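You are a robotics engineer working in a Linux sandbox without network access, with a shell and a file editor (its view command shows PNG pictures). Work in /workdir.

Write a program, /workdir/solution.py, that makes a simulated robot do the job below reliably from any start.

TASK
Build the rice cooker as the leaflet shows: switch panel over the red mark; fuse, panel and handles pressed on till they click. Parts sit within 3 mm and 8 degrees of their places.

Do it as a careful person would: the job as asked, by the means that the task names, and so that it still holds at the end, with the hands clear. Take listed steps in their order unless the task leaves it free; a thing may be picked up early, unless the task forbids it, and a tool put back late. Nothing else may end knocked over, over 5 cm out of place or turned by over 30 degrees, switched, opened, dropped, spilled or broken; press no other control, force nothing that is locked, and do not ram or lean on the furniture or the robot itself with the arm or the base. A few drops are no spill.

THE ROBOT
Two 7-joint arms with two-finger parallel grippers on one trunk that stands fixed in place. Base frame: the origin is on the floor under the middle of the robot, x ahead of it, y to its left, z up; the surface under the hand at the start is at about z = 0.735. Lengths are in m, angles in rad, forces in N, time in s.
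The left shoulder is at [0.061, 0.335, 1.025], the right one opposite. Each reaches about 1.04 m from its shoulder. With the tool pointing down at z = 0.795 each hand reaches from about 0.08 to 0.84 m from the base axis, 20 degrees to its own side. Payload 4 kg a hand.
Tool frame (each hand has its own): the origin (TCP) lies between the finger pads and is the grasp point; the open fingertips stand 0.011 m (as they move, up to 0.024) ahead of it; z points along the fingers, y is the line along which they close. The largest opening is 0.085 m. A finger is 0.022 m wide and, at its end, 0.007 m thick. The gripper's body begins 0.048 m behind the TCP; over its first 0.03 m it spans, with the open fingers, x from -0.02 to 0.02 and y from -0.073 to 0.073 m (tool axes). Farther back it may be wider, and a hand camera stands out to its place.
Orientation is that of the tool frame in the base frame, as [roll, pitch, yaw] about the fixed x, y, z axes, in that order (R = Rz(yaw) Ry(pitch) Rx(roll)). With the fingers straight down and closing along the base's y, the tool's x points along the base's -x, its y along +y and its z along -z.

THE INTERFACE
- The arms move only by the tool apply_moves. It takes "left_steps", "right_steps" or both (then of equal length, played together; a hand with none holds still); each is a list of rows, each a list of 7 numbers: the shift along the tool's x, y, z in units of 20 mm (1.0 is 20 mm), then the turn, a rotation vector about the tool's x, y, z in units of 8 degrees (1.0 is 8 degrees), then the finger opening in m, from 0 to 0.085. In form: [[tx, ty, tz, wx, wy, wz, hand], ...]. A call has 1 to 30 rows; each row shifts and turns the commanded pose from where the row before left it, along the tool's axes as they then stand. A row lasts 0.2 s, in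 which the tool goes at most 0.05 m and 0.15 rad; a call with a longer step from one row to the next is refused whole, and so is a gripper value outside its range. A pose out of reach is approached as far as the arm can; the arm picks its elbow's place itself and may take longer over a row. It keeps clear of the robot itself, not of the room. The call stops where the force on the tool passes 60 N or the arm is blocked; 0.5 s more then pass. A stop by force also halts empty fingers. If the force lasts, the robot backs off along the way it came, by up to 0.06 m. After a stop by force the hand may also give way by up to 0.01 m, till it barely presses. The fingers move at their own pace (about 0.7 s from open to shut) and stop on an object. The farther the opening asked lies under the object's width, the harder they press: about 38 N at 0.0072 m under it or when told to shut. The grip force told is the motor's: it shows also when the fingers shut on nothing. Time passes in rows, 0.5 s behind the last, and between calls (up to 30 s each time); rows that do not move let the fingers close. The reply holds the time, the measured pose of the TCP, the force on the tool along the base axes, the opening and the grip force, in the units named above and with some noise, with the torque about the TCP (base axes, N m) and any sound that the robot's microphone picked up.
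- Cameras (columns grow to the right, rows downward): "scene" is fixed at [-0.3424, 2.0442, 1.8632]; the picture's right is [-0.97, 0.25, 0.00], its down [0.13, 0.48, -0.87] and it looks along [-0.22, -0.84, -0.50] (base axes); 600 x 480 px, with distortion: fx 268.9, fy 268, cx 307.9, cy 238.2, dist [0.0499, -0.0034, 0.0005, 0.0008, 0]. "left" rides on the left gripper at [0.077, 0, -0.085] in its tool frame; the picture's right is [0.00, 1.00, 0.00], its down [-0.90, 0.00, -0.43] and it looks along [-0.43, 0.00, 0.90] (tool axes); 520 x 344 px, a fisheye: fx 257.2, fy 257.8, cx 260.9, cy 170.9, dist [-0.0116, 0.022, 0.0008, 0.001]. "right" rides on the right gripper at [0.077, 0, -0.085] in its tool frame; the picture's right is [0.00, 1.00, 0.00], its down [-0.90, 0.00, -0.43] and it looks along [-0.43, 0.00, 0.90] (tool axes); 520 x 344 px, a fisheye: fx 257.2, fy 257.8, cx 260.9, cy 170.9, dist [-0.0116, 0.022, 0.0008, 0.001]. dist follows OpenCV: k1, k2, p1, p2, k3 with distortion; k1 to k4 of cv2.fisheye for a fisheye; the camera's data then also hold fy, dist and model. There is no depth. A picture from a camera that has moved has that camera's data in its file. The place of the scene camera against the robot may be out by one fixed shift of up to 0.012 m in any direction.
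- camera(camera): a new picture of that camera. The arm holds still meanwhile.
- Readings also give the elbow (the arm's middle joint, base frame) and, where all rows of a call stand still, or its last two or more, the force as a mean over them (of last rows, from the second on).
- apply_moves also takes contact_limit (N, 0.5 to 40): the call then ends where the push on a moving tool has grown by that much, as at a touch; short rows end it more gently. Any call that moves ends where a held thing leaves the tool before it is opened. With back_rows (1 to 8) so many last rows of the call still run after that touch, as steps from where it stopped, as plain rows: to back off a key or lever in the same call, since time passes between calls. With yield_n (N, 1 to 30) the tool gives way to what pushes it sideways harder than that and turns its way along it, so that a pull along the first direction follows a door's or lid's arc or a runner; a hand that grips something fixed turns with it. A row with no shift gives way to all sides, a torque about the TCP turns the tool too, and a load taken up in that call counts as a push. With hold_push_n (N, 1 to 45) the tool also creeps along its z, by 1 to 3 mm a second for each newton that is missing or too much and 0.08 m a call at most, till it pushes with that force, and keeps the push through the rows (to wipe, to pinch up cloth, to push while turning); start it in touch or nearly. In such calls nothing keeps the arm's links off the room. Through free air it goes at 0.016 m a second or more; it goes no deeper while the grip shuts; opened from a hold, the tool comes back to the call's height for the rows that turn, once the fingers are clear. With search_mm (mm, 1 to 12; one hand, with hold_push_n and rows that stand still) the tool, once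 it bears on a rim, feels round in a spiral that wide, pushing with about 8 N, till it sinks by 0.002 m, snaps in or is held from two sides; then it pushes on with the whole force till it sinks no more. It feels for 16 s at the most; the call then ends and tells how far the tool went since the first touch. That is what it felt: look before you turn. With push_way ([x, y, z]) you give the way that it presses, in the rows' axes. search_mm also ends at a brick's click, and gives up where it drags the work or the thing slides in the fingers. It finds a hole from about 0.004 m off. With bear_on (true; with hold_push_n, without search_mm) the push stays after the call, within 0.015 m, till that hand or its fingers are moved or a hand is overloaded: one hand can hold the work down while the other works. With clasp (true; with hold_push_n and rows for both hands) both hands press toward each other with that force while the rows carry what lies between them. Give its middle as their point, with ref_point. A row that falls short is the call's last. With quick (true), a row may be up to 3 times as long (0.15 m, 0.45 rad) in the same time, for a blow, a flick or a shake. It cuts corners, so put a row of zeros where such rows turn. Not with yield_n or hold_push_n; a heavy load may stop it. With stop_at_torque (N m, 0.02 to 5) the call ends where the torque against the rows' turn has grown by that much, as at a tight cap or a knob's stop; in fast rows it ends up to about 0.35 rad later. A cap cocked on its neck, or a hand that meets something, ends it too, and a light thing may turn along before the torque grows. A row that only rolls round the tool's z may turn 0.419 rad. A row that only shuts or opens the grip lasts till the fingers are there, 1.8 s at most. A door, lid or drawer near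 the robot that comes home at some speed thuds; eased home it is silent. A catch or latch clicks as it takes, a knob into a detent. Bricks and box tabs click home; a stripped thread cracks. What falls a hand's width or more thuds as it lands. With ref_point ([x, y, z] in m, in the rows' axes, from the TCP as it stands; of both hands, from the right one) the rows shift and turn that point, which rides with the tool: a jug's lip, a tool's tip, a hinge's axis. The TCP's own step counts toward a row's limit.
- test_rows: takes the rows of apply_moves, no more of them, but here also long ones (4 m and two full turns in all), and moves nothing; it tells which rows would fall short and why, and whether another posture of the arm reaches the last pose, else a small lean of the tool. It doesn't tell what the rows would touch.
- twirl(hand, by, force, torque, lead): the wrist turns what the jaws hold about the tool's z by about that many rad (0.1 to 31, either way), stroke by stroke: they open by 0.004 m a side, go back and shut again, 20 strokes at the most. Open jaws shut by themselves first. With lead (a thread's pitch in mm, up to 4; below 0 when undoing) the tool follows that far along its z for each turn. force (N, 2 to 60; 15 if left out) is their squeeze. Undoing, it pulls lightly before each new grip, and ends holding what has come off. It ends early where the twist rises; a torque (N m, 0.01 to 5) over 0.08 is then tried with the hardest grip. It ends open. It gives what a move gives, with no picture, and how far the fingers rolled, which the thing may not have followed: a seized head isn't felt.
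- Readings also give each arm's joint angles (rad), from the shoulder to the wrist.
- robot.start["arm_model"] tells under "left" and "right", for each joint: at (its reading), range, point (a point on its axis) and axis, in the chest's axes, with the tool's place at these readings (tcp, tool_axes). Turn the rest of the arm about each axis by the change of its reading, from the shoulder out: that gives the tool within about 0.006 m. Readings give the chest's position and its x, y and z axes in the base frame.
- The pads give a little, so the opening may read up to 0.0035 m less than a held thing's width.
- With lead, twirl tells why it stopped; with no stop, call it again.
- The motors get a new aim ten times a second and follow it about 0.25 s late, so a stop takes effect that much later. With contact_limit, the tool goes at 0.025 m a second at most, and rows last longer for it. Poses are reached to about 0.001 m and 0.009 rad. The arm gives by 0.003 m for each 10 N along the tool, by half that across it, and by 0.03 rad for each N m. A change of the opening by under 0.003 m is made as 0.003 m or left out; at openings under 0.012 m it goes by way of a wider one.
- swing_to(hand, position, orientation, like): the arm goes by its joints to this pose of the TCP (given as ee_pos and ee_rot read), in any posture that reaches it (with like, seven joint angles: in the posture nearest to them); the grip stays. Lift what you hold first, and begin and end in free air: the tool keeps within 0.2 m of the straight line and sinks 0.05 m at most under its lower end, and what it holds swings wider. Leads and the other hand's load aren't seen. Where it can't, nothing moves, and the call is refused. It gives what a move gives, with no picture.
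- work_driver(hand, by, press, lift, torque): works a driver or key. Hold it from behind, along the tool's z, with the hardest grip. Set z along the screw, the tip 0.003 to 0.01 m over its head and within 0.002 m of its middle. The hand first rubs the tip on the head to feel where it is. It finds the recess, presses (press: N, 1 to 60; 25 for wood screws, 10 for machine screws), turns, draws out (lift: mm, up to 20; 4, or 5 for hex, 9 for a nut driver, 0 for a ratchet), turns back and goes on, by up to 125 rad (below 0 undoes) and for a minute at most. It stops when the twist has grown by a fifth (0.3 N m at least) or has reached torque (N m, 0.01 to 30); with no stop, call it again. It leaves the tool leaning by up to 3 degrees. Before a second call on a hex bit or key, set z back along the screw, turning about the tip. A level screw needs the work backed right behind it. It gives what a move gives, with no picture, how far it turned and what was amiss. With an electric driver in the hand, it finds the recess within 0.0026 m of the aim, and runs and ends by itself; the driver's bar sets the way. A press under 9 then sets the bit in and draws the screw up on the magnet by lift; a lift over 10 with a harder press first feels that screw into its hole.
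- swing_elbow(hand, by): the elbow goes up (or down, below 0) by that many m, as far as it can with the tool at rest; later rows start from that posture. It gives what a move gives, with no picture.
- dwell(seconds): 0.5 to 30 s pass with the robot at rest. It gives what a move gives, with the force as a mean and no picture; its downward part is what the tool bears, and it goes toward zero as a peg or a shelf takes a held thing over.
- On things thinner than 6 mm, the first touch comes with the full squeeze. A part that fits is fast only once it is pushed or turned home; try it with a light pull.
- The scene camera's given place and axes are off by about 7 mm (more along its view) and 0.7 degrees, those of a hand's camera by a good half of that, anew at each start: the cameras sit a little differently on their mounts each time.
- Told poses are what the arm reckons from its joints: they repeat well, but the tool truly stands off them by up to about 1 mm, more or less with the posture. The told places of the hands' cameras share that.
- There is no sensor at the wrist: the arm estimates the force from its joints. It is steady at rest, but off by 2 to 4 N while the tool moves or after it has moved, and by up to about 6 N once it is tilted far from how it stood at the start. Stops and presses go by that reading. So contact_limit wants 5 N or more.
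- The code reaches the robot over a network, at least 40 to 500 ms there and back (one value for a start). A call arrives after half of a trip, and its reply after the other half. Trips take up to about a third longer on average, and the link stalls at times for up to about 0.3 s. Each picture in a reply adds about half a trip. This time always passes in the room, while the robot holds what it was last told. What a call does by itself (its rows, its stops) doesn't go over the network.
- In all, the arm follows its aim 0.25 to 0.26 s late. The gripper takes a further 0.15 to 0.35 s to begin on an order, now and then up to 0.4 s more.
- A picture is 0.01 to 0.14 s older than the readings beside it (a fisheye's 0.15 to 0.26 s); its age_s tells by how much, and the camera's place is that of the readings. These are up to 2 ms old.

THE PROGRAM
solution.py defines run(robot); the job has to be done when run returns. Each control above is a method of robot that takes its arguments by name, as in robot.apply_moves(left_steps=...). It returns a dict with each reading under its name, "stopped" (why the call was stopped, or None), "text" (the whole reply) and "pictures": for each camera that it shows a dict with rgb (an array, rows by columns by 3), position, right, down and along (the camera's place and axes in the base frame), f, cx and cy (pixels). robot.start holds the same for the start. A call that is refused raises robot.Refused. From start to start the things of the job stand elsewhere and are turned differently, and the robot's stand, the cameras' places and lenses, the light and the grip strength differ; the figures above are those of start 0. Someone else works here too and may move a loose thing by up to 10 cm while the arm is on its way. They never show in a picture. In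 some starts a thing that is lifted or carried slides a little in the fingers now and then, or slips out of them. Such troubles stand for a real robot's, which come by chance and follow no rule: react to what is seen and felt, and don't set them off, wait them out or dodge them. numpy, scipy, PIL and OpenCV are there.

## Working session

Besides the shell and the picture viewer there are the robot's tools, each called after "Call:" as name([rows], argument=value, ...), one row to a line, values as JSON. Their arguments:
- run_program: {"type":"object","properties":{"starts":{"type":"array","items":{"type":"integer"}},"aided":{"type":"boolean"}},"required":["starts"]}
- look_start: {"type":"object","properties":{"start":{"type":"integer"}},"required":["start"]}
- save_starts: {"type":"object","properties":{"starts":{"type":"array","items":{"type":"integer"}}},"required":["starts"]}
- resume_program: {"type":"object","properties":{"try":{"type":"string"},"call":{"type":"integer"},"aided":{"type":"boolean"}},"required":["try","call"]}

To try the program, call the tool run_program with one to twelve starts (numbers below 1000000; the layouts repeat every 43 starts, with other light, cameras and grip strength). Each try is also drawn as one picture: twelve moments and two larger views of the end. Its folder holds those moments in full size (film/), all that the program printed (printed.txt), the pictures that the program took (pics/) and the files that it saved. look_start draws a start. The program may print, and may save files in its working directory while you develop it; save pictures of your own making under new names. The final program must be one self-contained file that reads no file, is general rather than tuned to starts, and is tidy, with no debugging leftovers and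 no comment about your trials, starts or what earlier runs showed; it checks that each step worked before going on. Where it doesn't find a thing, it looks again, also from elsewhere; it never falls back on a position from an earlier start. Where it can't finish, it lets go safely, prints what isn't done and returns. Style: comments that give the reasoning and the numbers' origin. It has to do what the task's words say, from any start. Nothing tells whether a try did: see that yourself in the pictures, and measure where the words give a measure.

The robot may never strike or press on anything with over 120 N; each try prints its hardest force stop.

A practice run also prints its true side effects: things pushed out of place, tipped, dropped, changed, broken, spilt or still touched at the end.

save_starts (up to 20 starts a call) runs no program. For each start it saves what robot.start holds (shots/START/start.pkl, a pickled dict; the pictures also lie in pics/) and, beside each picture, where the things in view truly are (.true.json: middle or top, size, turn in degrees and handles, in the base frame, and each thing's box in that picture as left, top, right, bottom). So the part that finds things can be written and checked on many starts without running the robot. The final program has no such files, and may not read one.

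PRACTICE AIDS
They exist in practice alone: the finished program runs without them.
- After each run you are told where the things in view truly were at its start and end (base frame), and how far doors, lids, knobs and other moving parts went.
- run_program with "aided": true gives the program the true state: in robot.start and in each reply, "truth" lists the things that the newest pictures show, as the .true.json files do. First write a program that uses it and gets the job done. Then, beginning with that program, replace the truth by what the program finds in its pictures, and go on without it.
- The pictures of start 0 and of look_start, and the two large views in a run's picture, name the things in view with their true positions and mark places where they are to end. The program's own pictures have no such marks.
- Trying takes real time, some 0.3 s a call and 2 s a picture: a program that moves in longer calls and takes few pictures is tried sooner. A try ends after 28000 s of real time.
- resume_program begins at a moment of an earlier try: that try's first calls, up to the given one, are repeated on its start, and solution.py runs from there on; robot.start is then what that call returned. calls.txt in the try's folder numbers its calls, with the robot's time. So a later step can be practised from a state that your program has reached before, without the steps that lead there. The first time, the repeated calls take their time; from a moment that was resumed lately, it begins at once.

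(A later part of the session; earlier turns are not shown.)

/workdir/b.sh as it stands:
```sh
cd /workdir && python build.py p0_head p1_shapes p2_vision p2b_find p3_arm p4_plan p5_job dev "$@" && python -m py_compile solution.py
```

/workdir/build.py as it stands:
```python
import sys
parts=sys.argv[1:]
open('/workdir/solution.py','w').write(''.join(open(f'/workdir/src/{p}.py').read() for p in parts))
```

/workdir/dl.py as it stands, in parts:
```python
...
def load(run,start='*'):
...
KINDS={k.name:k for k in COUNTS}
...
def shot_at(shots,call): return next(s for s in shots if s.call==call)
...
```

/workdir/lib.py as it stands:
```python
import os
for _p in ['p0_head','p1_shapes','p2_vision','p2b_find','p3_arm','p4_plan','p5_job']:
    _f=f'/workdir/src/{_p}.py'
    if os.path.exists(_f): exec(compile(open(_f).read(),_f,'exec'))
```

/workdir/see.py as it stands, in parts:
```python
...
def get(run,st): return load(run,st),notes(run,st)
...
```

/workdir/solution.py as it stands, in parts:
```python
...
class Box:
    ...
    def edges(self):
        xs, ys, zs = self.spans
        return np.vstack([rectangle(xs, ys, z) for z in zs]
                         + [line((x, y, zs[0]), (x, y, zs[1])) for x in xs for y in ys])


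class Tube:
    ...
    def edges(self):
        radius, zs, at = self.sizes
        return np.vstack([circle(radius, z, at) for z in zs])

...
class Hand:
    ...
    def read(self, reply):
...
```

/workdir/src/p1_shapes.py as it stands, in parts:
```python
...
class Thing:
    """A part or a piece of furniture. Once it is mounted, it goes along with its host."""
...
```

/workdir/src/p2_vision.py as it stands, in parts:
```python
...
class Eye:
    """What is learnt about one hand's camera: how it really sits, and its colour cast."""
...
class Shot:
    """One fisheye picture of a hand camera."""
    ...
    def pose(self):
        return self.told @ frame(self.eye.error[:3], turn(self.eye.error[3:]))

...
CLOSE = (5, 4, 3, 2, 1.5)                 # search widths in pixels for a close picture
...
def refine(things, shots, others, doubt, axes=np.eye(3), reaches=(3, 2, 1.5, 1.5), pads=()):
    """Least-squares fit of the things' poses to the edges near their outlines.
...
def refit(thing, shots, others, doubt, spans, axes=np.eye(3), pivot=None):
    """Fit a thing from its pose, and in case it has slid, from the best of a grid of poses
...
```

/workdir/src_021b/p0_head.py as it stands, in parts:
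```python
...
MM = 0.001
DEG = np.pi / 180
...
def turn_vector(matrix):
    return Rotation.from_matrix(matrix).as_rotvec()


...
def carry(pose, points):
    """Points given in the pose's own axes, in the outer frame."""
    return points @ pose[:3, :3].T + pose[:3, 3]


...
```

```bash
cd /workdir && cat src/p2_vision.py src/p2b_find.py
```

```text
# ---------------------------------------------------------------- pictures

def sample(image, pixels, mode=cv2.INTER_LINEAR):
    return cv2.remap(image, pixels.astype(np.float32), None, mode, borderMode=cv2.BORDER_REPLICATE)


class Eye:
    """What is learnt about one hand's camera: how it really sits, and its colour cast."""

    def __init__(self):
        self.error = np.zeros(6)      # shift and turn, in the camera's own axes
        self.gain = np.ones(3)


class Shot:
    """One fisheye picture of a hand camera."""

    def __init__(self, picture, eye, opening):
        self.picture, self.eye, self.rgb, self.lens = picture, eye, picture["rgb"], picture["dist"]
        self.focal = np.array([picture["f"], picture["fy"]])
        self.centre = np.array([picture["cx"], picture["cy"]])
        axes = np.array([picture["right"], picture["down"], picture["along"]]).T
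        self.told = frame(picture["position"], Rotation.from_matrix(axes).as_matrix())
        self.tool = self.told @ inverse(frame(CAMERA, CAMERA_AXES))
        self.screens = [] if opening is None else hand_screens(opening)

    def imagined_at(self, tool, opening):
        """The same camera at another pose of the tool, to tell what would be in sight there."""
        shot = copy.copy(self)
        shot.tool, shot.told, shot.screens = tool, tool @ frame(CAMERA, CAMERA_AXES), hand_screens(opening)
        return shot

    @property
    def pose(self):
        return self.told @ frame(self.eye.error[:3], turn(self.eye.error[3:]))

    @property
    def place(self):
        return self.pose[:3, 3]

    @cached_property
    def _light(self):
        """The square root evens out the contrast of edges in light and in shadow."""
        return cv2.GaussianBlur(np.sqrt(self.rgb.astype(np.float32) / 255 + 0.01), (0, 0), 0.6)

    @cached_property
    def _yellow(self):
        """The spring's coils glitter all over; only its hue shows where it ends."""
        _, green, blue = cv2.split(cv2.GaussianBlur(np.float32(self.rgb * self.eye.gain + 10), (0, 0), 0.6))
        return np.dstack([0.3 * np.clip(np.log(green / blue), 0.05, 0.6)] * 3)

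    def tones(self, kind):
        """The picture in which to look for the edges of this kind of part."""
        return self._yellow if kind.colour == "gold" else self._light

    def _stretch(self, angle):
        return 1 + sum(k * angle ** (2 * i + 2) for i, k in enumerate(self.lens))

    def project(self, points):
        local = carry(inverse(self.pose), points)
        off_axis = np.hypot(local[..., 0], local[..., 1]) + 1e-12
        angle = np.minimum(np.arctan2(off_axis, local[..., 2]), 1.6)
        return self.centre + self.focal * local[..., :2] * (angle * self._stretch(angle) / off_axis)[..., None]

    def rays(self, pixels):
        flat = (pixels - self.centre) / self.focal
        angle = stretched = np.linalg.norm(flat, axis=-1)
        for _ in range(4):
            angle = stretched / self._stretch(angle)
        local = np.concatenate([unit(flat) * np.sin(angle)[..., None], np.cos(angle)[..., None]], -1)
        return local @ self.pose[:3, :3].T

    def covers(self, pixels):
        """The picture's corners are black from 1.05 focal lengths on."""
        size = np.array(self.rgb.shape[1::-1])
        return (np.all((pixels > 4) & (pixels < size - 5), axis=-1)
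                & (np.linalg.norm((pixels - self.centre) / self.focal, axis=-1) < 1.02))

    def free_run(self, rays, things):
        """How far the rays go before they meet the hand or one of the things."""
        eye, local = carry(inverse(self.tool), self.place), rays @ self.tool[:3, :3]
        return np.min([box.hit(eye, local) for box in self.screens]
                      + [thing.hit(self.place, rays) for thing in things], axis=0)

    def open_view(self, things):
        """A mask of the picture: 1 where neither the hand nor one of the things is in the way."""
        shape = self.rgb.shape[1::-1]
        grid = np.stack(np.meshgrid(*[np.arange(1.5, size, 4) for size in shape]), -1)
        pixels = grid.reshape(-1, 2)
        free = self.covers(pixels) & np.isinf(self.free_run(self.rays(pixels), things))
        return cv2.resize(free.reshape(grid.shape[:2]).astype(np.float32), shape)

    def shows(self, points, things):
        length = np.linalg.norm(points - self.place, axis=1)
        return (self.covers(self.project(points))
                & (self.free_run(unit(points - self.place), things) > length - 0.5 * MM))

    def edges_of(self, thing, others):
        """The thing's edge samples that should be in sight, in its own frame."""
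        eye = carry(inverse(thing.pose), self.place)
        edges = np.vstack([thing.kind.edges] + [tube.flanks(eye) for tube in thing.kind.flanked])
        return edges[self.shows(carry(thing.pose, edges[:, :3]), [thing, *others])]

    def outline(self, pose, edges):
        """Pixels of the edge samples, and their normals (inward) in the picture."""
        pixels = self.project(carry(pose, edges[:, :3]))
        along = unit(self.project(carry(pose, edges[:, :3] + 0.1 * MM * edges[:, 3:6])) - pixels)
        return pixels, np.c_[along[:, 1], -along[:, 0]]

    def colour_at(self, points):
        return sample(self.rgb, self.project(points)[None])[0] * self.eye.gain


# ---------------------------------------------------------------- fitting a part's pose to its edges

FAINT = 0.025       # a step in tone over one pixel that stands clear of the cameras' grain

# The task gives about 4 mm, more along the view, and 0.4 degrees for a hand camera's mount.
MOUNT_DOUBT = np.r_[3 * MM, 3 * MM, 5 * MM, [0.4 * DEG] * 3]

Fit = namedtuple("Fit", "share count")    # the share of the visible edge samples that were found
CONVINCING, CERTAIN = 0.4, 0.6            # a bare mat shows 0.1, a part in full light 0.8
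PLENTY = 50                               # fewer samples than this may fit by chance
CLOSE = (5, 4, 3, 2, 1.5)                 # search widths in pixels for a close picture


def edge_strength(steps, polarity):
    """The strength of steps in tone (last axis: colours), nil where they go the wrong way."""
    wrong = polarity * steps.sum(-1) < 0
    return np.where(wrong, 0, np.linalg.norm(steps, axis=-1))


def snap(tones, pixels, normals, polarity, reach):
    """The strongest edge within reach of each pixel along its normal: offset and strength."""
    offsets = np.arange(-reach - 0.75, reach + 0.76, 0.25)
    path = pixels[:, None] + offsets[:, None] * normals[:, None]
    sideways = 0.7 * normals[:, None, ::-1] * (1, -1)
    profile = sum(sample(tones, path + k * sideways, cv2.INTER_CUBIC) for k in (-1, 0, 1)) / 3
    strength = edge_strength(profile[:, 4:] - profile[:, :-4], polarity[:, None])
    before, at, after = strength[:, :-2], strength[:, 1:-1], strength[:, 2:]
    offsets = offsets[3:-3]
    # Only true peaks count, and of two alike the nearer one.
    rank = np.where((at >= before) & (at > after), at, 0) * np.exp(-0.5 * (offsets / reach) ** 2)
    best = np.arange(len(pixels)), rank.argmax(1)
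    bend = before[best] - 2 * at[best] + after[best] - 1e-9
    shift = np.clip(0.5 * (before[best] - after[best]) / bend, -1, 1)
    return offsets[best[1]] + 0.25 * shift, np.where(rank[best] > 0, at[best], 0)


def with_riders(things, others):
    """The things and what is mounted on them, each with all that may hide it. The edges of
    what is mounted on a thing count as its own."""
    return [(thing, [other for other in things + others if other is not thing])
            for thing in things + [other for other in others if other.host in things]]


def sweep(thing, shots, others, spans, axes=np.eye(3), pivot=None):
    """Move the thing to the best of a grid of poses. spans: {degree of freedom: values}."""
    start, pivot = thing.pose, thing.middle if pivot is None else pivot
    steps = np.zeros((np.prod([len(values) for values in spans.values()]), 6))
    steps[:, list(spans)] = list(itertools.product(*spans.values()))
    score = np.zeros(len(steps))
    turns, group = np.unique(steps[:, 3:], axis=0, return_inverse=True)
    for shot in shots:
        smooth = cv2.GaussianBlur(shot.tones(thing.kind), (0, 0), 0.7)
        slopes = [cv2.Sobel(smooth, -1, 1 - i, i, scale=1 / 8) for i in range(2)]
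        for index, (part, screens) in itertools.product(range(len(turns)), with_riders([thing], others)):
            thing.pose = nudged(start, np.r_[0, 0, 0, turns[index]], axes, pivot)
            edges, members = shot.edges_of(part, screens), group.ravel() == index
            if len(edges):
                _, normals = shot.outline(part.pose, edges)
                pixels = shot.project(carry(part.pose, edges[:, :3]) + (steps[members, :3] @ axes.T)[:, None])
                slope = sum(sample(slopes[i], pixels) * normals[:, i, None] for i in range(2))
                strength = edge_strength(slope, edges[:, 6])
                # A blank surface scores about 0.25, and so must an edge that is out of sight.
                score[members] += (strength / (strength + FAINT) - 0.25).sum(1)
    thing.pose = nudged(start, steps[score.argmax()], axes, pivot)


def refine(things, shots, others, doubt, axes=np.eye(3), reaches=(3, 2, 1.5, 1.5), pads=()):
    """Least-squares fit of the things' poses to the edges near their outlines.

    doubt: how far off each of the six degrees of freedom (in these axes) may be; 0 holds it.
    pads: pictures of the open fingers; the mounts of these cameras are then fitted as well."""
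    pairs = [(shot, thing, screens) for shot in shots for thing, screens in with_riders(things, others)]
    pairs += [(shot, Thing(PADS, shot.tool), []) for shot in pads]
    eyes = [shot.eye for shot in pads]
    starts, errors = [(thing.pose, thing.middle) for thing in things], [eye.error for eye in eyes]
    scale = np.array([doubt] * len(things) + [MOUNT_DOUBT] * len(eyes), float)
    free = np.nonzero(scale)

    def adopt(values):
        steps = np.zeros(scale.shape)
        steps[free] = values * scale[free]
        for thing, (start, pivot), step in zip(things, starts, steps):
            thing.pose = nudged(start, step, axes, pivot)
        for eye, error, step in zip(eyes, errors, steps[len(things):]):
            eye.error = error + step

    def misses():
        return np.concatenate([((shot.project(carry(thing.pose, points)) - found) * normals).sum(1)
                               for shot, thing, points, found, normals in matches])

    values = np.zeros(len(free[0]))
    for reach in reaches:
        matches, strengths, worths = [], [], []
        for shot, thing, screens in pairs:
            edges = shot.edges_of(thing, screens)
            if len(edges):
                pixels, normals = shot.outline(thing.pose, edges)
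                offset, strength = snap(shot.tones(thing.kind), pixels, normals, edges[:, 6], reach)
                matches.append((shot, thing, edges[:, :3], pixels + offset[:, None] * normals, normals))
                strengths.append(strength)
                # The pads alone are free of the arm's error of up to 1 mm, which a whole picture shares.
                worths.append(np.full(len(edges), 100 if thing.kind is PADS else 1))
        if not matches:
            return Fit(0, 0)
        strength, miss, slopes = np.concatenate(strengths), misses(), []
        for probe in np.eye(len(values)) * 1e-3:
            adopt(values + probe)
            slopes.append((misses() - miss) / 1e-3)
        slopes, change = np.reshape(slopes, (len(values), len(miss))).T, np.zeros(len(values))
        for _ in range(5):
            # Neighbouring samples err together, so each counts as good to one pixel only.
            weight = np.concatenate(worths) * strength ** 2 / (strength ** 2 + (2 * FAINT) ** 2)
            weight = weight / (1 + ((miss + slopes @ change) / (reach / 3)) ** 2)
            change = -np.linalg.solve(slopes.T * weight @ slopes + np.eye(len(values)),
                                      slopes.T @ (weight * miss) + values)
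        values = values + change
        adopt(values)
    return Fit(np.mean((np.abs(misses()) < 1.1) & (strength > FAINT)), len(strength))


def settle(thing, shots, others, shift=6 * MM, swing=6 * DEG):
    """Fit a thing that rests on something level and is within shift and swing of its pose."""
    kind = thing.kind
    upright_round = kind.round and abs(thing.pose[2, 2]) > 0.9
    slides = np.linspace(-shift, shift, 2 * int(np.ceil(shift / (1.2 * MM))) + 1)
    swings = np.linspace(-swing, swing, 2 * int(np.ceil(swing * kind.reach / (2.5 * MM))) + 1)
    sweep(thing, shots, others, {0: slides, 1: slides, 5: [0] if upright_round else swings})
    return refine([thing], shots, others, (3 * MM, 3 * MM, 0, 0, 0, 0 if upright_round else 5 * DEG))


def refit(thing, shots, others, doubt, spans, axes=np.eye(3), pivot=None):
    """Fit a thing from its pose, and in case it has slid, from the best of a grid of poses
    (see sweep). That second fit counts only if it is clearly the better one."""
    start = thing.pose
    near, near_pose = refine([thing], shots, others, doubt, axes, CLOSE), thing.pose
    thing.pose = start
    sweep(thing, shots, others, spans, axes, pivot)
    wide = refine([thing], shots, others, doubt, axes, CLOSE)
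    # Two standard errors of a share are one over the root of the count at the most.
    if wide.count > PLENTY and wide.share > max(near.share + wide.count ** -0.5, CERTAIN):
        return wide
    thing.pose = near_pose
    return near


# ---------------------------------------------------------------- finding things

class Area:
    """A grid of level places, for pictures redrawn as if from straight above."""

    def __init__(self, low, high, cell):
        self.cell = cell
        self.places = np.stack(np.meshgrid(*map(np.arange, low, high, (cell, cell))), -1)

    def pixels(self, shot, z):
        """Where the shot shows each place at that height (worked out coarsely, then spread)."""
        shape = self.places.shape[1::-1]
        coarse = cv2.resize(self.places, (shape[0] // 3, shape[1] // 3))
        return cv2.resize(shot.project(np.dstack([coarse, np.full(coarse.shape[:2], z)])), shape)


MAT_COLOUR = np.array([98, 122, 140])         # every camera's colours are scaled to show it so


def find_mat(shots):
    """The pose of the blue mat, or None; the cameras' colour casts are set by it."""
    area = Area((0.1, -0.9), (1.1, 0.7), 5 * MM)
    votes, colours = np.zeros(area.places.shape[:2], np.float32), {shot.eye: [] for shot in shots}
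    for shot in shots:
        pixels = area.pixels(shot, BENCH_Z)
        rgb = sample(cv2.GaussianBlur(shot.rgb, (0, 0), 1), pixels)
        red, green, blue = np.moveaxis(np.log(rgb + 4.0), -1, 0)
        seen = (sample(shot.open_view([]), pixels) > 0.5) & (rgb[..., 1] > 70)
        if not seen.any():
            return None
        # Whatever the cast, the mat is the bluest large thing; wood is 0.6 less blue in the log.
        blueness = blue - red - np.percentile((blue - red)[seen], 95)
        mat = seen & (blueness > -0.13)
        votes += mat.astype(float) - (seen & (blueness < -0.5))
        colours[shot.eye].append(rgb[mat])
    for eye, seen in colours.items():
        eye.gain = MAT_COLOUR / np.median(np.vstack(seen), axis=0)
    best, pose = 0.25, None                   # a quarter of the mat must have been seen
    offsets = np.stack(np.meshgrid(*[np.arange(-80, 81) * area.cell] * 2), -1)
    for heading in np.arange(-20, 21) * DEG:
        inside = np.all(np.abs(offsets @ turn(heading * Z)[:2, :2]) < MAT_HALF, axis=-1)
        score = cv2.filter2D(votes, -1, np.float32(inside / inside.sum()), borderType=cv2.BORDER_CONSTANT)
        if score.max() > best:
            place = area.places[np.unravel_index(score.argmax(), score.shape)]
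            best, pose = score.max(), frame((*place, BENCH_Z), turn(heading * Z))
    return pose


def has_colour(thing, shots, others):
    """Whether the pictures show the thing's colour where it is thought to be."""
    points, seen = carry(thing.pose, thing.kind.core), []
    for shot in shots:
        shown = shot.shows(points, others)
        if shown.mean() > 0.3:
            seen.append(np.median(shot.colour_at(points[shown]), axis=0))
    if not seen:
        return False
    red, green, blue = np.median(seen, axis=0) + 4
    grey = 0.75 < red / green < 1.35 and 0.8 < green / blue < 1.3
    return {"dark": grey and green < 125, "pale": grey and green > 85, "red": red > 1.6 * green,
            "orange": red > 1.1 * green > 1.3 * blue, "gold": green > 1.1 * blue}[thing.kind.colour]


def borne_out(thing, fit, shots, others):
    """A fair fit needs the right colour as well. A good one does not: glare can bleach a part."""
    return fit.share > CERTAIN or fit.share > CONVINCING and has_colour(thing, shots, others)


def edge_field(kind, area, shots, masks, z):
    """The edges that lie at this height, as vectors of twice their direction, so that light
    and dark sides count alike. Edges at other heights do not line up between the pictures."""
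    total, weight = 0, 0.7
    for shot, mask in zip(shots, masks):
        pixels = area.pixels(shot, z)
        tones = sample(shot.tones(kind), pixels)
        dx, dy = (cv2.Sobel(tones, -1, 1 - i, i, scale=1 / 8) for i in range(2))
        field = np.dstack([cv2.transform(part, np.ones((1, 3))) for part in (dx * dx - dy * dy, 2 * dx * dy)])
        field /= (cv2.magnitude(*cv2.split(field)) + FAINT ** 2)[..., None]
        # A picture counts less from 0.3 m on, where its pixels grow larger than the grid's.
        square = ((area.places - shot.place[:2]) ** 2).sum(-1) + (shot.place[2] - z) ** 2
        seen = np.float32(sample(mask, pixels) * np.minimum(1, 0.3 ** 2 / square))[..., None]
        total, weight = total + field * seen, weight + seen
    return cv2.GaussianBlur(total / weight, (0, 0), 0.8)


def likely_places(kind, rest, area, floor, shots, masks):
    """Scores and poses in the area at which the part's upper outline matches the edges best."""
    model, above = Thing(kind, resting(kind, 0, 0, 0, rest, floor)), np.array([0, 0, 100.0])
    upright = rest[2, 2] > 0.9
    edges = np.vstack([kind.edges] + [tube.flanks(100 * rest[2]) for tube in kind.flanked if not upright])
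    points, tangents = carry(model.pose, edges[:, :3]), edges[:, 3:6] @ rest.T
    upper = model.hit(above, unit(points - above)) > np.linalg.norm(points - above, axis=1) - MM
    levels = np.round(points[:, 2] / MM).astype(int)
    level = max(set(levels[upper]), key=lambda value: (levels[upper] == value).sum() + value / 5)
    chosen = upper & (np.abs(levels - level) < 2)
    field = edge_field(kind, area, shots, masks, level * MM)
    # The large parts have round outlines; their heading is looked for afterwards.
    circular = kind in LARGE or (kind.round and upright)
    headings = [0] if circular else np.arange(0, (2 if kind is LEVER else 1) * np.pi, 3 * MM / kind.reach)
    half, scores = int(kind.reach / area.cell) + 2, []
    for heading in headings:
        axes = turn(heading * Z)
        column, row = np.round(points[chosen] @ axes[:2].T / area.cell).astype(int).T + half
        doubled = 2 * np.arctan2(*(tangents[chosen] @ axes[1::-1].T).T) + np.pi
        stencil = np.zeros((2 * half + 1, 2 * half + 1, 2), np.float32)
        np.add.at(stencil, (row, column), np.c_[np.cos(doubled), np.sin(doubled)] / len(row))
        scores.append(sum(cv2.filter2D(field[..., i], -1, stencil[..., i], borderType=cv2.BORDER_CONSTANT)
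                          for i in range(2)))
    score, best = np.max(scores, axis=0), np.argmax(scores, axis=0)
    peaks = np.argwhere((score == cv2.dilate(score, np.ones((11, 11)))) & (score > 0.12))
    return [(score[peak], resting(kind, *area.places[peak], headings[best[peak]], rest, floor))
            for peak in map(tuple, peaks)]


def collide(thing, other):
    """Whether two parts would take up the same room. Large ones do not stand in one another."""
    if thing.kind in LARGE and other.kind in LARGE:
        return np.linalg.norm((thing.middle - other.middle)[:2]) < 0.1
    return other.kind in COUNTS and any(b.distance(carry(a.pose, a.kind.core)).min() < -MM
                                        for a, b in ((thing, other), (other, thing)))


def candidates(kind, count, corners, floor, shots, others):
    """The likeliest things of this kind that the pictures show on a level floor between two
    corners, clear of the others: so many for each way that it can rest."""
    area = Area(*corners, (2.5 if kind in LARGE else 1.5) * MM)
    masks = [shot.open_view(others if floor == BENCH_Z else []) for shot in shots]
    for rest in kind.rests:
        places = likely_places(kind, rest, area, floor, shots, masks)
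        things = (Thing(kind, pose) for _, pose in sorted(places, key=lambda place: -place[0])[:60])
        yield from itertools.islice((thing for thing in things if has_colour(thing, shots, others)
                                     and not any(collide(thing, other) for other in others)), count)


def nearest(shots, thing, count):
    """The pictures that show the thing best."""
    points = carry(thing.pose, thing.kind.core)
    return sorted(shots, key=lambda shot: -shot.shows(points, []).mean()
                  / np.linalg.norm(shot.place - thing.middle) ** 2)[:count]


def find_heading(thing, shots, others):
    if not thing.kind.round:
        sweep(thing, nearest(shots, thing, 4), others,
              {5: np.arange(0, 2 * np.pi / thing.kind.folds, 3 * DEG)}, thing.pose[:3, :3])


def fit_found(thing, shots, others, dropped):
    """Fit a candidate, and return the share of its edges that show. A dropped one may have come
    to lean on something; the smallest parts are too stubby for that."""
    shots = nearest(shots, thing, 5)
    if thing.kind in LARGE:
        find_heading(thing, shots, others)
    level, level_pose = settle(thing, shots, others, 5 * MM, 12 * DEG), thing.pose
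    if dropped and thing.kind.reach > 20 * MM:
        reaches = [reach for reach in (16, 12, 8, 6, 4, 3, 2) if reach < thing.kind.reach / (3 * MM)]
        refine([thing], shots, others, [thing.kind.reach / 4] * 3 + [20 * DEG] * 3, reaches=reaches)
        if thing.kind in LARGE:
            find_heading(thing, shots, others)
        aslant = refine([thing], shots, others, [3 * MM] * 3 + [5 * DEG] * 3)
        # So free a fit finds some edges anywhere, so it has to be far better, and above the bench.
        if (aslant.share > max(level.share, CERTAIN) + 0.1 and aslant.count > PLENTY
                and carry(thing.pose, thing.kind.skin)[:, 2].min() > BENCH_Z - 3 * MM):
            return aslant.share
    thing.pose = level_pose
    return level.share * min(level.count / (2.5 * PLENTY), 1)     # one picture alone may deceive


ON_BENCH = np.array([4 * MM, 4 * MM, 0, 0, 0, 5 * DEG])


def find_pads(eye, shots):
    """The open fingers are all that stays in place from one picture to the next. Where they
    show tells roughly how the camera is shifted. Returns the picture of them alone."""
    own = [shot for shot in shots if shot.eye is eye]
    shot = Shot({**own[0].picture, "rgb": np.mean([shot.rgb for shot in own], axis=0)}, eye, None)
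    pads, axes = Thing(PADS, shot.tool), shot.told[:3, :3]
    across, along = np.arange(-12, 12.1, 0.75) * MM, np.arange(-16, 17, 2) * MM
    sweep(pads, [shot], [], {0: across, 1: across, 2: along}, axes)
    eye.error = eye.error + np.r_[(shot.tool - pads.pose)[:3, 3] @ axes, 0, 0, 0]
    return shot


def calibrate(things, shots, others, pads):
    """Fit the large parts and the cameras' mounts together. The pictures face different ways,
    so a mount's error cannot hide in the parts' places; the pads tell its shift from its turn."""
    for reaches in ((5, 4, 3), (3, 2, 1.5, 1.5)):
        for thing in things:
            find_heading(thing, shots, [other for other in things + others if other is not thing])
        fit = refine(things, shots, others, ON_BENCH, reaches=reaches, pads=pads)
    return fit


def mark_pixels(mark, pose, shot, others):
    """How many pixels the mark takes up in the picture; 0 if it is hidden or nearly edge-on."""
    points = carry(pose, np.vstack([mark.light, mark.dark]))
    toward = shot.place - points.mean(0)
    facing = unit(toward) @ pose[:3, :3] @ mark.normal
    if facing < 0.4 or not shot.shows(points, others).all():
        return 0
    return facing * mark.size * shot.focal[0] / np.linalg.norm(toward)


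def read_faces(thing, sightings, others):
    """A block's outline is the same after a half turn about any axis. Of these poses the thing
    takes the one that its marks bear out best. Returns its lead over the next different one.
    Each sighting is a picture and the middle of the block as that picture shows it."""
    kind, ranked = thing.kind, []
    for axis in (0 * X, X, Y, Z):
        turned, score = thing.pose @ nudged(np.eye(4), np.r_[0, 0, 0, np.pi * axis], np.eye(3), kind.middle), 0
        for mark, (shot, middle) in itertools.product(kind.marks, sightings):
            pose = frame(middle - thing.middle) @ turned
            pixels = mark_pixels(mark, pose, shot, others)
            if pixels > 2:
                light, dark = (shot.colour_at(carry(pose, points))[:, mark.channel] + 4
                               for points in (mark.light, mark.dark))
                contrast = np.log(np.percentile(light, 75) / np.percentile(dark, 25))
                print("    mark", axis, mark.normal, round(pixels, 1), round(contrast, 2))  #dev
                score += min(pixels - 2, 2) * np.clip(2 * contrast / mark.contrast - 2, -1, 1)
        ranked.append((score, turned))
    ranked.sort(key=lambda entry: -entry[0])
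    best, thing.pose = ranked[0]
    return best - next(score for score, pose in ranked
                       if min(apart(pose, thing.pose @ alike)[1] for alike in kind.alike) > 1)
```

```bash
cd /workdir && cat see.py jl.py ed.py x_drop.py; ls runs | tr '\n' ' '
```

```text
from dl import *
import sys,functools
@functools.cache
def get(run,st): return load(run,st),notes(run,st)
def scene(run,st,call,tag=None):
    (L,shots),N=get(run,st)
    n=[n for n in N if n[0]==call and (tag is None or n[1]==tag)][-1]
    s=shot_at(shots,call);s.eye=Eye();s.eye.error=n[5];s.eye.gain=n[7]
    return s,Thing(KINDS[n[2]],n[3]),[Thing(KINDS[a],p) for a,p in n[6]],n
def view(s,th,others,size=420,dots=True,gamma=.8):
    e=s.edges_of(th,others)
    allp=s.project(carry(th.pose,th.kind.skin));allp=np.clip(allp,0,[520,344])
    c=(allp.min(0)+allp.max(0))/2;half=max(28,(allp.max(0)-allp.min(0)).max()/2*1.15+6);scale=size/2/half
    M=np.array([[scale,0,size/2-scale*c[0]],[0,scale,size/2-scale*c[1]]])
    im=cv2.warpAffine((255*(s.rgb[...,::-1]/255)**gamma).astype(np.uint8),M,(size,size),flags=cv2.INTER_CUBIC)
    if len(e) and dots:
        px,nm=s.outline(th.pose,e);off,stg=snap(s.tones(th.kind),px,nm,e[:,6],1.5)
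        for p,o,g in zip(px,off,stg):
            col=(0,255,0) if abs(o)<.8 and g>FAINT else (0,0,255) if g<=FAINT else (255,0,255)
            cv2.circle(im,tuple(np.round((M@[*p,1])*16).astype(int)),20,col,-1,cv2.LINE_AA,4)
    return im
if __name__=='__main__':
    ims=[]
    for a in sys.argv[1:]:
        run,st,call,*tag=a.split(':')
        s,th,others,n=scene(int(run),int(st),int(call),*tag)
        im=view(s,th,others);cv2.putText(im,f"{a} {n[8][0]:.2f}",(4,14),0,.5,(0,255,255));ims.append(im)
    cv2.imwrite('v/a.png',mont(ims,4))
from dl import *
class Fake:
    def __init__(s,start): s.start=start
def job_at(run,st,call):
    d=glob.glob(f'/workdir/runs/{run:03d}_start{st}')[0]
    S=pickle.load(open(d+'/snaps.pkl','rb'));L,shots=load(run,st)
    ks=[k for k in S if k<=call];snap=S[max(ks) if ks else min(S)]
    job=Job(Fake(snap['start']));job.bench.furnish(snap['mat']);job.rounds=snap['rounds']
    job.bench.things[:]=[Thing(KINDS[t[0]],t[1]) for t in snap['things']]
    for kind in (BASE,SHELL,None):
        for thing,(_,pose,host,step,known) in zip(job.bench.things,snap['things']):
            if kind in (None,thing.kind):
                thing.host=None if host is None else job.bench.things[host]
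                thing.pose,thing.step,thing.faces_known=pose,None if step is None else STEPS[step],known
    r=next(r for n,k,r in L[call::-1] if 'left_ee_pos' in r and 'left_joint angles' in r)
    for h,v in zip(job.hands,snap['hands']):
        h.eye.error,h.eye.gain=v[2],v[3];h.read({'stopped':None,**r});h.aim=h.pose
    for s in shots: s.eye=job.left.eye if s.side=='left' else job.right.eye
    return job,L,shots
def sub(path, old, new, count=1):
    s=open(path).read()
    assert s.count(old)>=1, (path, old[:60])
    assert count!=1 or s.count(old)==1, (path, old[:60], s.count(old))
    open(path,'w').write(s.replace(old,new))
def between(path, start, end, new):
    s=open(path).read(); a=s.index(start); b=s.index(end,a)
    open(path,'w').write(s[:a]+new+s[b:])
P0,P1,P2,P2B,P3,P4,P5=[f'/workdir/src/{n}.py' for n in 'p0_head p1_shapes p2_vision p2b_find p3_arm p4_plan p5_job'.split()]

# practice only: let go of some parts on purpose
_ease, _play = Hand.ease_to, Hand.play
DROPS = None


def _plan():
    global DROPS
    if DROPS is None:
        rng = np.random.default_rng(int(abs(FIRST["left_ee_pos"][0] * 1e4 + FIRST["right_ee_pos"][1] * 1e7)) + 1)
        kinds = [POST, FUSE, LEVER, SPRING, PLATE, SENSOR, SHELL, HANDLE, PANEL, POT, LID]
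        DROPS = {kinds[i]: round(float(rng.uniform(0.35, 1.1)), 2) for i in rng.choice(len(kinds), 3, replace=False)}
        print("PLAN", {k.name: str(v) for k, v in DROPS.items()})
    return DROPS


def _drop(hand):
    print("DROP", hand.load.kind.name, DROPS.pop(hand.load.kind), np.round(hand.load.middle / MM))
    for opening in (hand.opening + 12 * MM, hand.asked):
        hand.robot.apply_moves(**{f"{hand.side}_steps": [[0] * 6 + [float(min(opening, 0.085))]] * 4})


_insert = Job.insert


def insert(self, hand, step, host, seat):
    when = _plan().get(step.kind)
    if when:
        goal = raised(host.pose @ seat @ inverse(hand.hold), step.drop + step.hover)
        legs = self.bench.way(hand, hand.aim, hand.angles, goal, hand.opening, hand.load, hand.hold, 0.05)[0]
        poses = sum(legs, [])
        poses = poses[:max(1, int(len(poses) * when))]
        hand.play(poses)
        _drop(hand)
        hand.play([hand.aim])
    return _insert(self, hand, step, host, seat)


Job.insert = insert
TRIES = 4
002_start1 003_start0 004_start0 005_start0 006_start0 007_start0 008_start2 009_start2 010_start0 010_start14 010_start15 010_start17 010_start18 010_start3 010_start4 010_start5 011_start0 012_start0 013_start0 014_start0 015_start0 016_start0 016_start1 017_start1 017_start2 017_start3 017_start4 017_start5 017_start6 018_start1 018_start10 018_start11 018_start12 018_start13 018_start2 018_start4 018_start7 018_start8 018_start9 019_start11 019_start12 019_start13 019_start14 019_start15 019_start2 019_start7 019_start9 020_start12 020_start13 020_start14 020_start46 020_start48 020_start49 020_start59 020_start9 021_start44 021_start45 021_start47 021_start50 021_start51 021_start53 021_start58 021_start60 021_start61 021_start62 022_start44 023_start45 023_start47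 023_start50 023_start53 023_start60 023_start61 024_start102 024_start86 024_start88 024_start89 024_start91 024_start92 024_start95 024_start97 025_start101 025_start87 025_start89 025_start90 025_start96 025_start99 
```

```bash
cd /workdir && sh b.sh && cat dl.py | head -40 && cat > t48.py <<'E'
from see import *
import re
D=[]
for d in sorted(glob.glob('runs/0[12]*_start*')):
    run,st=map(int,re.findall(r'(\d+)_start(\d+)',d)[0])
    if run<17 or run==22: continue
    try: (L,shots),N=get(run,st)
    except Exception as e: print(d,e); continue
    for n in N:
        if n[1]=='load' and n[2] in('switch panel','side handle'):
            s=shot_at(shots,n[0]);s.eye=Eye();s.eye.error=n[5];s.eye.gain=n[7]
            tr=[t for t in L[n[0]][2].get('truth') or [] if t['name']==n[2]]
            if not tr: continue
            mid=carry(n[4],KINDS[n[2]].middle)
            t=min(tr,key=lambda t:np.linalg.norm(t['centre']-mid))
            D.append((run,st,n[0],n[2],s.picture,n[5],n[7],n[4],n[6],t,float(L[n[0]-1][2].get(s.side+'_opening',0))))
    get.cache_clear()
pickle.dump(D,open('loads.pkl','wb'));print(len(D))
E
python t48.py
```

```text
from lib import *
import pickle,glob,time
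from mont import mont
np.set_printoptions(precision=4,suppress=True,linewidth=200)
def load(run,start='*'):
    d=glob.glob(f'/workdir/runs/{run:03d}_start{start}')[0]
    L=pickle.load(open(d+'/log.pkl','rb'))
    eyes={'left':Eye(),'right':Eye()};shots=[];last=None
    for i,(n,k,r) in enumerate(L):
        if 'left_opening' in r: last=r
        for h in('left','right'):
            if h in r.get('pictures',{}):
                s=Shot(r['pictures'][h],eyes[h],last[h+'_opening']);s.side=h;s.truth=r.get('truth');s.call=i;shots.append(s)
    return L,shots
NAMES={'rice cooker base':BASE,'ceramic post':POST,'switch arm':LEVER,'sensor spring':SPRING,'heating plate':PLATE,'pot sensor':SENSOR,'rice cooker shell':SHELL,'inner pot':POT,'rice cooker lid':LID,'thermal fuse':FUSE,'switch panel':PANEL,'side handle':HANDLE}
def truths(shots):
    out=[]
    for s in shots:
        for t in s.truth or []:
            if t['name'] in NAMES and not any(o['name']==t['name'] and np.linalg.norm(np.subtract(o['centre'],t['centre']))<.01 for o in out): out.append(t)
    return out
def draw(shot,things,scale=2,others=None,col=(0,255,0)):
    im=cv2.resize(shot.rgb[...,::-1],None,fx=scale,fy=scale,interpolation=cv2.INTER_CUBIC)
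    for t in things:
        e=shot.edges_of(t,[o for o in (others or things) if o is not t])
        if len(e):
            for p in shot.project(carry(t.pose,e[:,:3])):
                cv2.circle(im,tuple(np.round(((p+.5)*scale-.5)*16).astype(int)),10,col,-1,cv2.LINE_AA,4)
    return im

SURVEYS=[(9,2)]+[(10,s) for s in (0,3,4,5,14,15,17,18)]
def from_truth(t):
    k=NAMES[t['name']];yaw=t['yaw']*DEG;c=np.array(t['centre'])
    if k is HANDLE: yaw+=np.pi/2
    rest=turn(np.pi/2*X) if t['tilt']>45 else np.eye(3)
    ax=turn(yaw*Z)@rest
    return Thing(k,frame(c-ax@((k.low+k.high)/2),ax))
def on_bench(t):
    t.pose[2,3]+=BENCH_Z-carry(t.pose,t.kind.skin)[:,2].min();return t
def err(th,T):
564
```

```bash
cd /workdir && cat > t49.py <<'E'
from see import *
D=pickle.load(open('loads.pkl','rb'))
name=sys.argv[1]
res=[]
for run,st,call,nm,pic,err,gain,before,others,t,op in D:
    if nm!=name: continue
    eye=Eye();eye.error,eye.gain=err,gain
    s=Shot(pic,eye,op);th=Thing(KINDS[nm],before);O=[Thing(KINDS[a],p) for a,p in others]
    axes=s.tool[:3,:3]
    spans={2:np.arange(-2,11)*MM,4:np.arange(-12,13,3)*DEG}
    doubt=np.r_[1.5*MM,1*MM,1.5*MM,2*DEG,2*DEG,1*DEG]*float(sys.argv[2])
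    f0=refine([th],[s],O,np.r_[0,0.7*MM,0,0,0,0.7*DEG],axes,CLOSE);th.pose=before
    f=refit(th,[s],O,doubt,spans,axes,carry(s.tool,0.015*Z))
    e0=(t['centre']-carry(before,th.kind.middle))@axes/MM;e1=(t['centre']-th.middle)@axes/MM
    r=turn_vector(th.pose[:3,:3]@before[:3,:3].T)@axes/DEG
    res.append((e0,e1,r,f.share,f0.share))
    if np.abs(e0).max()>2.6 or np.abs(e1).max()>2.6 or f.share<.5 or np.abs(r).max()>2.5: print(run,st,call,f"{f0.share:.2f} {f.share:.2f}/{f.count}",e0.round(1),e1.round(1),r.round(1),t['tilt'])
e0,e1,r=[np.array([x[i] for x in res]) for i in range(3)]
ok=np.abs(e0).max(1)<3
print(len(res),'rms',np.sqrt((e0[ok]**2).mean(0)),np.sqrt((e1[ok]**2).mean(0)),np.sqrt((r[ok]**2).mean(0)),'mean',(e0-e1)[ok].mean(0),r[ok].mean(0))
E
python t49.py "switch panel" 1
```

```text
17 5 452 0.52 0.85/88 [ 2.4 -0.7  0.5] [ 3.  -1.6 -2.4] [ 0.2 -0.1 -0.6] 0
17 6 468 0.28 0.77/57 [ 0.  -1.1  4.3] [-3.1 -1.1 -1.3] [ 0.3 11.9  0.1] 1
17 6 473 0.60 0.62/40 [-1.6 -0.5 -5.2] [-1.6 -0.5 -4.9] [ 0.3 -1.   0. ] 14
17 6 478 0.80 0.80/40 [-0.7 -0.3 -4.6] [-0.7 -0.4 -4.3] [ 0.3 -1.   0. ] 13
18 1 483 0.61 0.99/96 [ 1.8 -0.2 -0.1] [ 3.1 -0.2 -0.9] [-0.1  1.4  0.4] 0
18 13 160 0.29 0.90/86 [1.8 0.6 3. ] [ 0.5  0.7 -0. ] [ 0.  -1.5 -0.2] 90
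18 13 537 0.20 0.96/26 [ 0.7 -0.6  3.2] [-0.8 -1.4  0.7] [ 0.3 -1.2  0.2] 1
18 13 542 0.30 0.40/35 [ 0.2 -0.7  3.1] [ 0.1 -1.7  2. ] [ 1.3 -0.1  0.1] 1
18 8 430 0.98 0.99/84 [ 3.  -0.9 -0.5] [ 3.1 -0.9 -0.6] [ 0.1 -0.2  0.2] 0
19 11 563 0.66 0.98/96 [ 1.   0.6 -1.3] [ 1.7  0.1 -3.3] [-0.6 -0.6 -0. ] 90
19 11 567 0.66 0.95/96 [ 2.1  0.2 -0.5] [ 2.9 -0.3 -2.4] [-0.5 -0.4 -0.1] 0
19 11 592 0.65 0.92/48 [-1.7  1.9  0.7] [-1.4  1.4 -0.9] [-0.2  2.6  0.4] 0
19 12 433 0.52 0.97/96 [ 2.7 -1.4 -1.2] [ 2.2 -1.  -1.7] [-0.4 -0.6 -0.1] 90
19 12 437 0.40 0.92/96 [ 3.2 -1.6 -0.6] [ 2.6 -1.3 -1.4] [-0.2 -0.4 -0. ] 0
19 2 440 0.79 0.96/96 [ 2.4  0.3 -1.8] [ 2.7 -0.1 -2.4] [-0.1 -1.4  0.2] 90
19 2 444 0.71 0.91/96 [ 2.8  0.3 -0.7] [ 2.9 -0.1 -1.5] [ 0.  -0.3 -0.2] 0
19 2 479 0.66 0.80/92 [ 1.  -0.5  0.2] [ 2.8  0.2 -1.6] [0.  1.6 0. ] 0
19 7 371 0.57 0.96/79 [ 0.8 -0.3  0.3] [ 2.1 -0.3 -1.3] [ 0.2 -2.7 -0.1] 90
19 7 414 0.44 0.88/96 [ 1.2 -0.3 -0.1] [ 1.5  0.  -2.7] [-0.2 -0.4 -0.1] 0
19 7 419 0.23 0.79/96 [ 1.9 -0.3  9.1] [ 1.7  0.  -2.5] [0.  1.5 0. ] 1
19 7 424 0.20 0.82/97 [ 2.4 -0.7  8.5] [ 2.  -0.3 -3.2] [0.2 1.6 0. ] 1
19 9 510 0.51 0.74/68 [1.3 2.7 0.9] [ 2.5  2.5 -1.8] [0.  1.3 0.3] 90
19 9 533 0.45 0.99/96 [ 0.7  2.1 -0.2] [ 2.3  2.4 -3. ] [-0.1 -0.5 -0.2] 0
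20 12 423 0.84 0.94/96 [ 1.4 -1.2 -0.7] [ 2.7 -1.  -2.3] [ 0.2 -0.8  0.2] 90
20 13 150 0.20 0.98/96 [4.5 1.6 6.8] [ 1.9  2.  -0.5] [ 1.6 -4.9 -0.8] 92
20 13 155 0.26 0.95/96 [3.  1.1 6.7] [ 0.7  1.5 -0.3] [ 1.3 -5.3 -0.6] 92
20 13 504 0.74 0.98/96 [ 0.8 -0.3  0.7] [ 2.6 -0.2 -1.5] [ 0.1 -0.5 -0.2] 0
20 14 411 0.30 0.62/74 [-2.1 -0.1 -0.1] [-1.   0.   0.5] [ 0.4 -3.3  0.1] 90
20 14 466 0.57 0.99/96 [ 2.9 -0.1 -0.3] [ 2.8 -0.1 -2.4] [0.1 0.5 0. ] 0
20 46 491 0.77 0.96/96 [1.6 0.5 0.1] [ 2.7  0.4 -1.4] [-0.2 -0.1 -0.1] 0
20 9 490 0.53 0.99/96 [-1.2 -1.6 -0.2] [ 0.5 -1.7 -2.9] [-0.1  0.6  0.2] 0
20 9 495 0.46 0.83/96 [-1.2 -1.4 -0.5] [ 0.2 -1.5 -2.7] [-0.1  1.2 -0. ] 0
21 47 708 0.87 0.97/74 [-0.6 -0.3 -0.6] [ 1.2 -0.2 -3. ] [ 0.   0.3 -0.2] 0
21 50 422 0.68 0.98/96 [ 1.   0.1 -1.2] [ 1.8  0.1 -2.7] [ 0.1 -0.7  0. ] 90
23 47 594 0.62 0.96/68 [-0.5 -0.2 -0.8] [ 1.4  0.  -3. ] [ 0.6  0.3 -0.4] 90
23 47 630 0.58 0.95/80 [-2.7 -1.2  1.1] [ 0.  -1.2 -1.5] [-0.2 -0.   0. ] 0
23 47 683 0.70 0.84/96 [ 1.6  1.2 -2. ] [ 2.3  1.3 -3.2] [0.2 1.5 0.1] 0
23 47 694 0.79 0.80/96 [ 1.2  1.5 -1.5] [ 2.1  1.5 -2.6] [0.2 0.7 0.3] 0
23 53 610 0.57 0.97/96 [ 4.3 -0.3 -2.3] [ 3.4 -0.3 -2.2] [ 0.1 -0.6  0. ] 90
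23 53 614 0.57 0.97/96 [ 3.1  1.  -0.6] [ 1.9  0.9 -0.4] [ 0.3 -0.3 -0.1] 0
23 53 647 0.65 0.89/96 [2.8 0.6 0.1] [ 2.8  0.7 -1.6] [0.1 1.5 0.4] 1
23 60 363 0.74 0.94/66 [ 1.6 -0.6  1. ] [ 1.8 -1.   0.9] [ 0.6 -2.5 -0.3] 90
24 86 592 0.69 0.82/98 [ 0.1 -0.4 -0.1] [ 1.2 -0.2 -2.5] [ 0.7  5.  -0.1] 90
24 86 596 0.64 0.97/98 [-0.5 -1.4 -0.7] [ 1.5 -1.2 -3.7] [ 0.7  3.2 -0.2] 1
24 86 626 0.61 0.92/96 [-0.7  1.1 -0.7] [ 1.1  1.1 -2.6] [ 0.3 -0.5 -0.8] 0
24 86 631 0.32 0.88/84 [-0.7  0.8  3.6] [-1.   0.6 -0.5] [ 1.4  1.4 -0.1] 1
24 86 637 0.38 0.88/89 [-0.7  0.4  3.6] [-0.6  0.3 -1. ] [ 1.2  1.7 -0.1] 1
24 89 472 0.40 0.84/96 [ 3.  -0.9  4.7] [ 1.6 -0.7 -2.9] [0.  3.2 0.1] 1
24 89 478 0.38 0.82/96 [ 2.4 -0.4  4.9] [ 0.9 -0.2 -2.7] [0.1 3.2 0.1] 1
24 91 534 0.75 0.97/96 [-0.  -0.1 -0.9] [ 0.5 -0.  -2.7] [-0.  -0.5  0.1] 0
24 91 657 0.29 0.76/96 [-0.  -1.2  3.3] [ 0.9 -1.5 -0.2] [0.5 1.4 0.4] 0
24 91 663 0.31 0.79/96 [-0.7 -1.   3.3] [ 0.1 -1.2  0.3] [ 0.7 -1.   0.6] 1
24 91 693 0.41 0.77/96 [-0.4 -0.5  2.7] [ 0.4 -0.8 -0.3] [ 0.7 -1.   0.5] 0
24 92 679 0.67 0.62/72 [ 0.3 -0.2 -0.6] [ 0.7 -0.1 -0.7] [-0.1 -2.6  0.1] 90
24 92 700 0.79 0.94/96 [ 2.5  0.9 -2.5] [ 3.7  0.8 -3.9] [-0.4 -0.3 -0.2] 90
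24 92 704 0.86 0.92/96 [ 2.   0.8 -1.1] [ 2.8  0.7 -2.6] [-0.1  0.  -0.1] 0
24 92 736 0.71 0.95/78 [ 2.3  0.6 -0.8] [ 3.5  0.5 -2.3] [-0.1  1.  -0.2] 0
24 92 742 0.58 0.81/80 [-0.5  0.4 -0.7] [ 0.1  0.3 -2.8] [ 0.3  0.8 -0. ] 0
24 97 614 0.18 0.91/78 [1.2 0.1 5.6] [ 1.7  0.1 -1. ] [-0.6 -1.  -0.1] 90
24 97 666 0.67 0.99/96 [ 0.7  0.  -0.1] [ 2.1  0.1 -2.8] [-0.   0.9  0.2] 0
24 97 709 0.55 0.90/68 [-0.8 -1.6 -0.2] [ 0.7 -1.3 -2.6] [ 0.9  1.3 -0.3] 90
25 89 523 0.25 0.42/66 [  6.3   0.5 -23.5] [  7.   -0.4 -22.2] [0.1 4.  0.2] 84
25 89 529 0.28 0.34/67 [  6.1  -0.2 -23.4] [  6.   -0.9 -22.2] [0.2 2.  0.1] 84
25 90 501 0.63 0.81/68 [ 0.1  0.3 -0.5] [ 1.9  0.8 -2.7] [ 0.5  0.1 -0.3] 90
25 90 537 0.46 0.98/96 [ 2.6  0.6 -0.4] [ 3.1  0.6 -2.8] [-0.2  0.7 -0.1] 0
270 rms [1.176  0.7623 0.6833] [1.5308 0.7828 1.6459] [0.3872 0.9409 0.2688] mean [-0.8368  0.0022  1.3618] [0.0771 0.0428 0.0265]
```

```bash
cd /workdir && python t49.py "side handle" 1 | tail -12; cat > t50.py <<'E'
import solution as S,sys
exec(open('t49.py').read().replace("res=[]","""res=[]
i=float(sys.argv[3]);KINDS[name].edges=Box((-23+i,23-i),(-8+i,8-i),(i,56-i)).edges()""").replace("if np.abs(e0).max()>2.6 or np.abs(e1).max()>2.6 or f.share<.5 or np.abs(r).max()>2.5","if np.linalg.norm(carry(th.pose,th.kind.skin)-carry(before,th.kind.skin),axis=1).max()>3*MM or f.share<.5"))
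E
python t50.py "switch panel" 1 0.3
```

```text
24 92 591 0.73 0.83/87 [ 3.3  0.9 -3.7] [ 3.4  0.8 -4.2] [ 0.6 -1.2 -0.4] 90
24 92 594 0.63 0.85/88 [ 4.1  1.2 -2.2] [ 4.6  1.3 -4.1] [-0.4 -1.8 -0.5] 2
24 92 625 0.51 0.86/86 [ 1.8 -0.3 -0.1] [ 1.9 -0.1 -1.4] [-0.   2.9 -0.1] 0
24 95 548 0.42 0.79/86 [ 2.  -0.6  0.1] [ 2.6 -0.6 -1.4] [0.2 4.4 0. ] 0
24 95 554 0.43 0.78/86 [ 2.2 -0.8  0.1] [ 2.8 -0.7 -1.5] [ 0.1  4.4 -0. ] 0
24 97 530 0.58 0.85/86 [ 1.2 -0.6 -0.7] [ 2.1 -0.6 -2.7] [-0.5  2.4 -0.1] 0
24 97 551 0.79 0.94/68 [ 2.9 -0.5  0.3] [ 1.9 -0.5 -0.8] [-0.   0.3  0.1] 0
24 97 554 0.80 0.94/68 [ 3.5 -0.8 -0.1] [ 2.5 -0.8 -1.2] [0.1 3.6 0.1] 0
25 90 421 0.49 0.80/86 [ 0.6 -0.4 -0.1] [ 0.7 -0.2 -1.4] [-0.4  2.8 -0.2] 0
25 90 451 0.81 0.90/86 [ 0.9  0.4 -0.2] [ 1.1  0.4 -0.6] [ 0.1  2.6 -0.1] 0
25 90 456 0.85 0.94/86 [ 0.5 -0.5 -0.3] [ 0.9 -0.5 -1.2] [-0.1  3.2 -0.2] 0
294 rms [1.2149 0.8162 0.594 ] [1.4857 0.768  1.57  ] [0.2831 2.4814 0.1586] mean [-0.6355  0.0382  1.0817] [-0.0219  1.8703 -0.0079]
18 13 160 0.29 0.97/94 [1.8 0.6 3. ] [-0.2  0.8  1.1] [ 0.6 -2.3 -0.3] 90
18 13 537 0.14 1.00/27 [ 0.7 -0.6  3.2] [-0.7 -1.3  1.1] [ 0.2 -0.9  0.2] 1
18 13 542 0.38 0.81/52 [ 0.2 -0.7  3.1] [-3.4 -0.6 -2.2] [ 0.1 12.4  0.2] 1
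19 7 419 0.34 0.76/94 [ 1.9 -0.3  9.1] [ 0.8  0.  -1.1] [-0.1  2.  -0. ] 1
19 7 424 0.33 0.82/94 [ 2.4 -0.7  8.5] [ 1.2 -0.3 -2. ] [ 0.   1.8 -0. ] 1
20 13 150 0.18 0.84/94 [4.5 1.6 6.8] [1.4 1.9 0.5] [ 1.7 -5.2 -0.7] 92
20 13 155 0.29 0.98/94 [3.  1.1 6.7] [-0.   1.5  0.9] [ 1.6 -5.8 -0.8] 92
23 53 610 0.55 0.99/94 [ 4.3 -0.3 -2.3] [ 2.1 -0.3 -0.4] [ 0.2 -0.6 -0.1] 90
23 53 614 0.66 0.97/94 [ 3.1  1.  -0.6] [0.7 0.9 1.3] [ 0.2 -0.4 -0.2] 0
24 86 592 0.84 0.98/94 [ 0.1 -0.4 -0.1] [ 0.9 -0.2 -1.7] [ 0.6  4.3 -0.1] 90
24 86 596 0.77 0.94/94 [-0.5 -1.4 -0.7] [ 1.1 -1.4 -3.1] [ 1.   4.7 -0.2] 1
24 86 631 0.34 0.87/94 [-0.7  0.8  3.6] [-1.3  0.7  0. ] [ 0.8  1.8 -0.1] 1
24 86 637 0.31 0.84/94 [-0.7  0.4  3.6] [-1.3  0.2  0. ] [ 0.8  1.9 -0.2] 1
24 89 472 0.38 0.83/94 [ 3.  -0.9  4.7] [ 0.6 -0.7 -1.4] [0.1 3.3 0.1] 1
24 89 478 0.37 0.85/94 [ 2.4 -0.4  4.9] [ 0.1 -0.3 -1.2] [0.2 3.3 0. ] 1
24 91 657 0.39 0.81/94 [-0.  -1.2  3.3] [ 0.5 -1.3  0.4] [ 0.3  2.  -0.1] 0
24 91 663 0.39 0.83/94 [-0.7 -1.   3.3] [ 0.1 -1.   0.5] [0.3 0.9 0.3] 1
24 91 693 0.38 0.90/94 [-0.4 -0.5  2.7] [ 0.5 -0.6 -0.1] [0.3 0.9 0.2] 0
24 97 614 0.22 0.93/76 [1.2 0.1 5.6] [0.9 0.1 0. ] [-0.6 -0.3 -0. ] 90
25 89 523 0.27 0.26/94 [  6.3   0.5 -23.5] [  6.2   0.5 -24. ] [-0.2  0.1  0.2] 84
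25 89 529 0.22 0.28/94 [  6.1  -0.2 -23.4] [  5.8  -0.2 -23.6] [-0.1  0.8  0.1] 84
25 99 117 0.90 0.97/74 [ 0.1 -0.5  0.4] [ 0.  -0.6 -1.2] [ 0.2  5.  -0.1] 90
270 rms [1.176  0.7623 0.6833] [0.9038 0.7709 0.8187] [0.3837 1.1323 0.2321] mean [ 0.0153 -0.0004  0.2191] [0.041  0.2908 0.0153]
```

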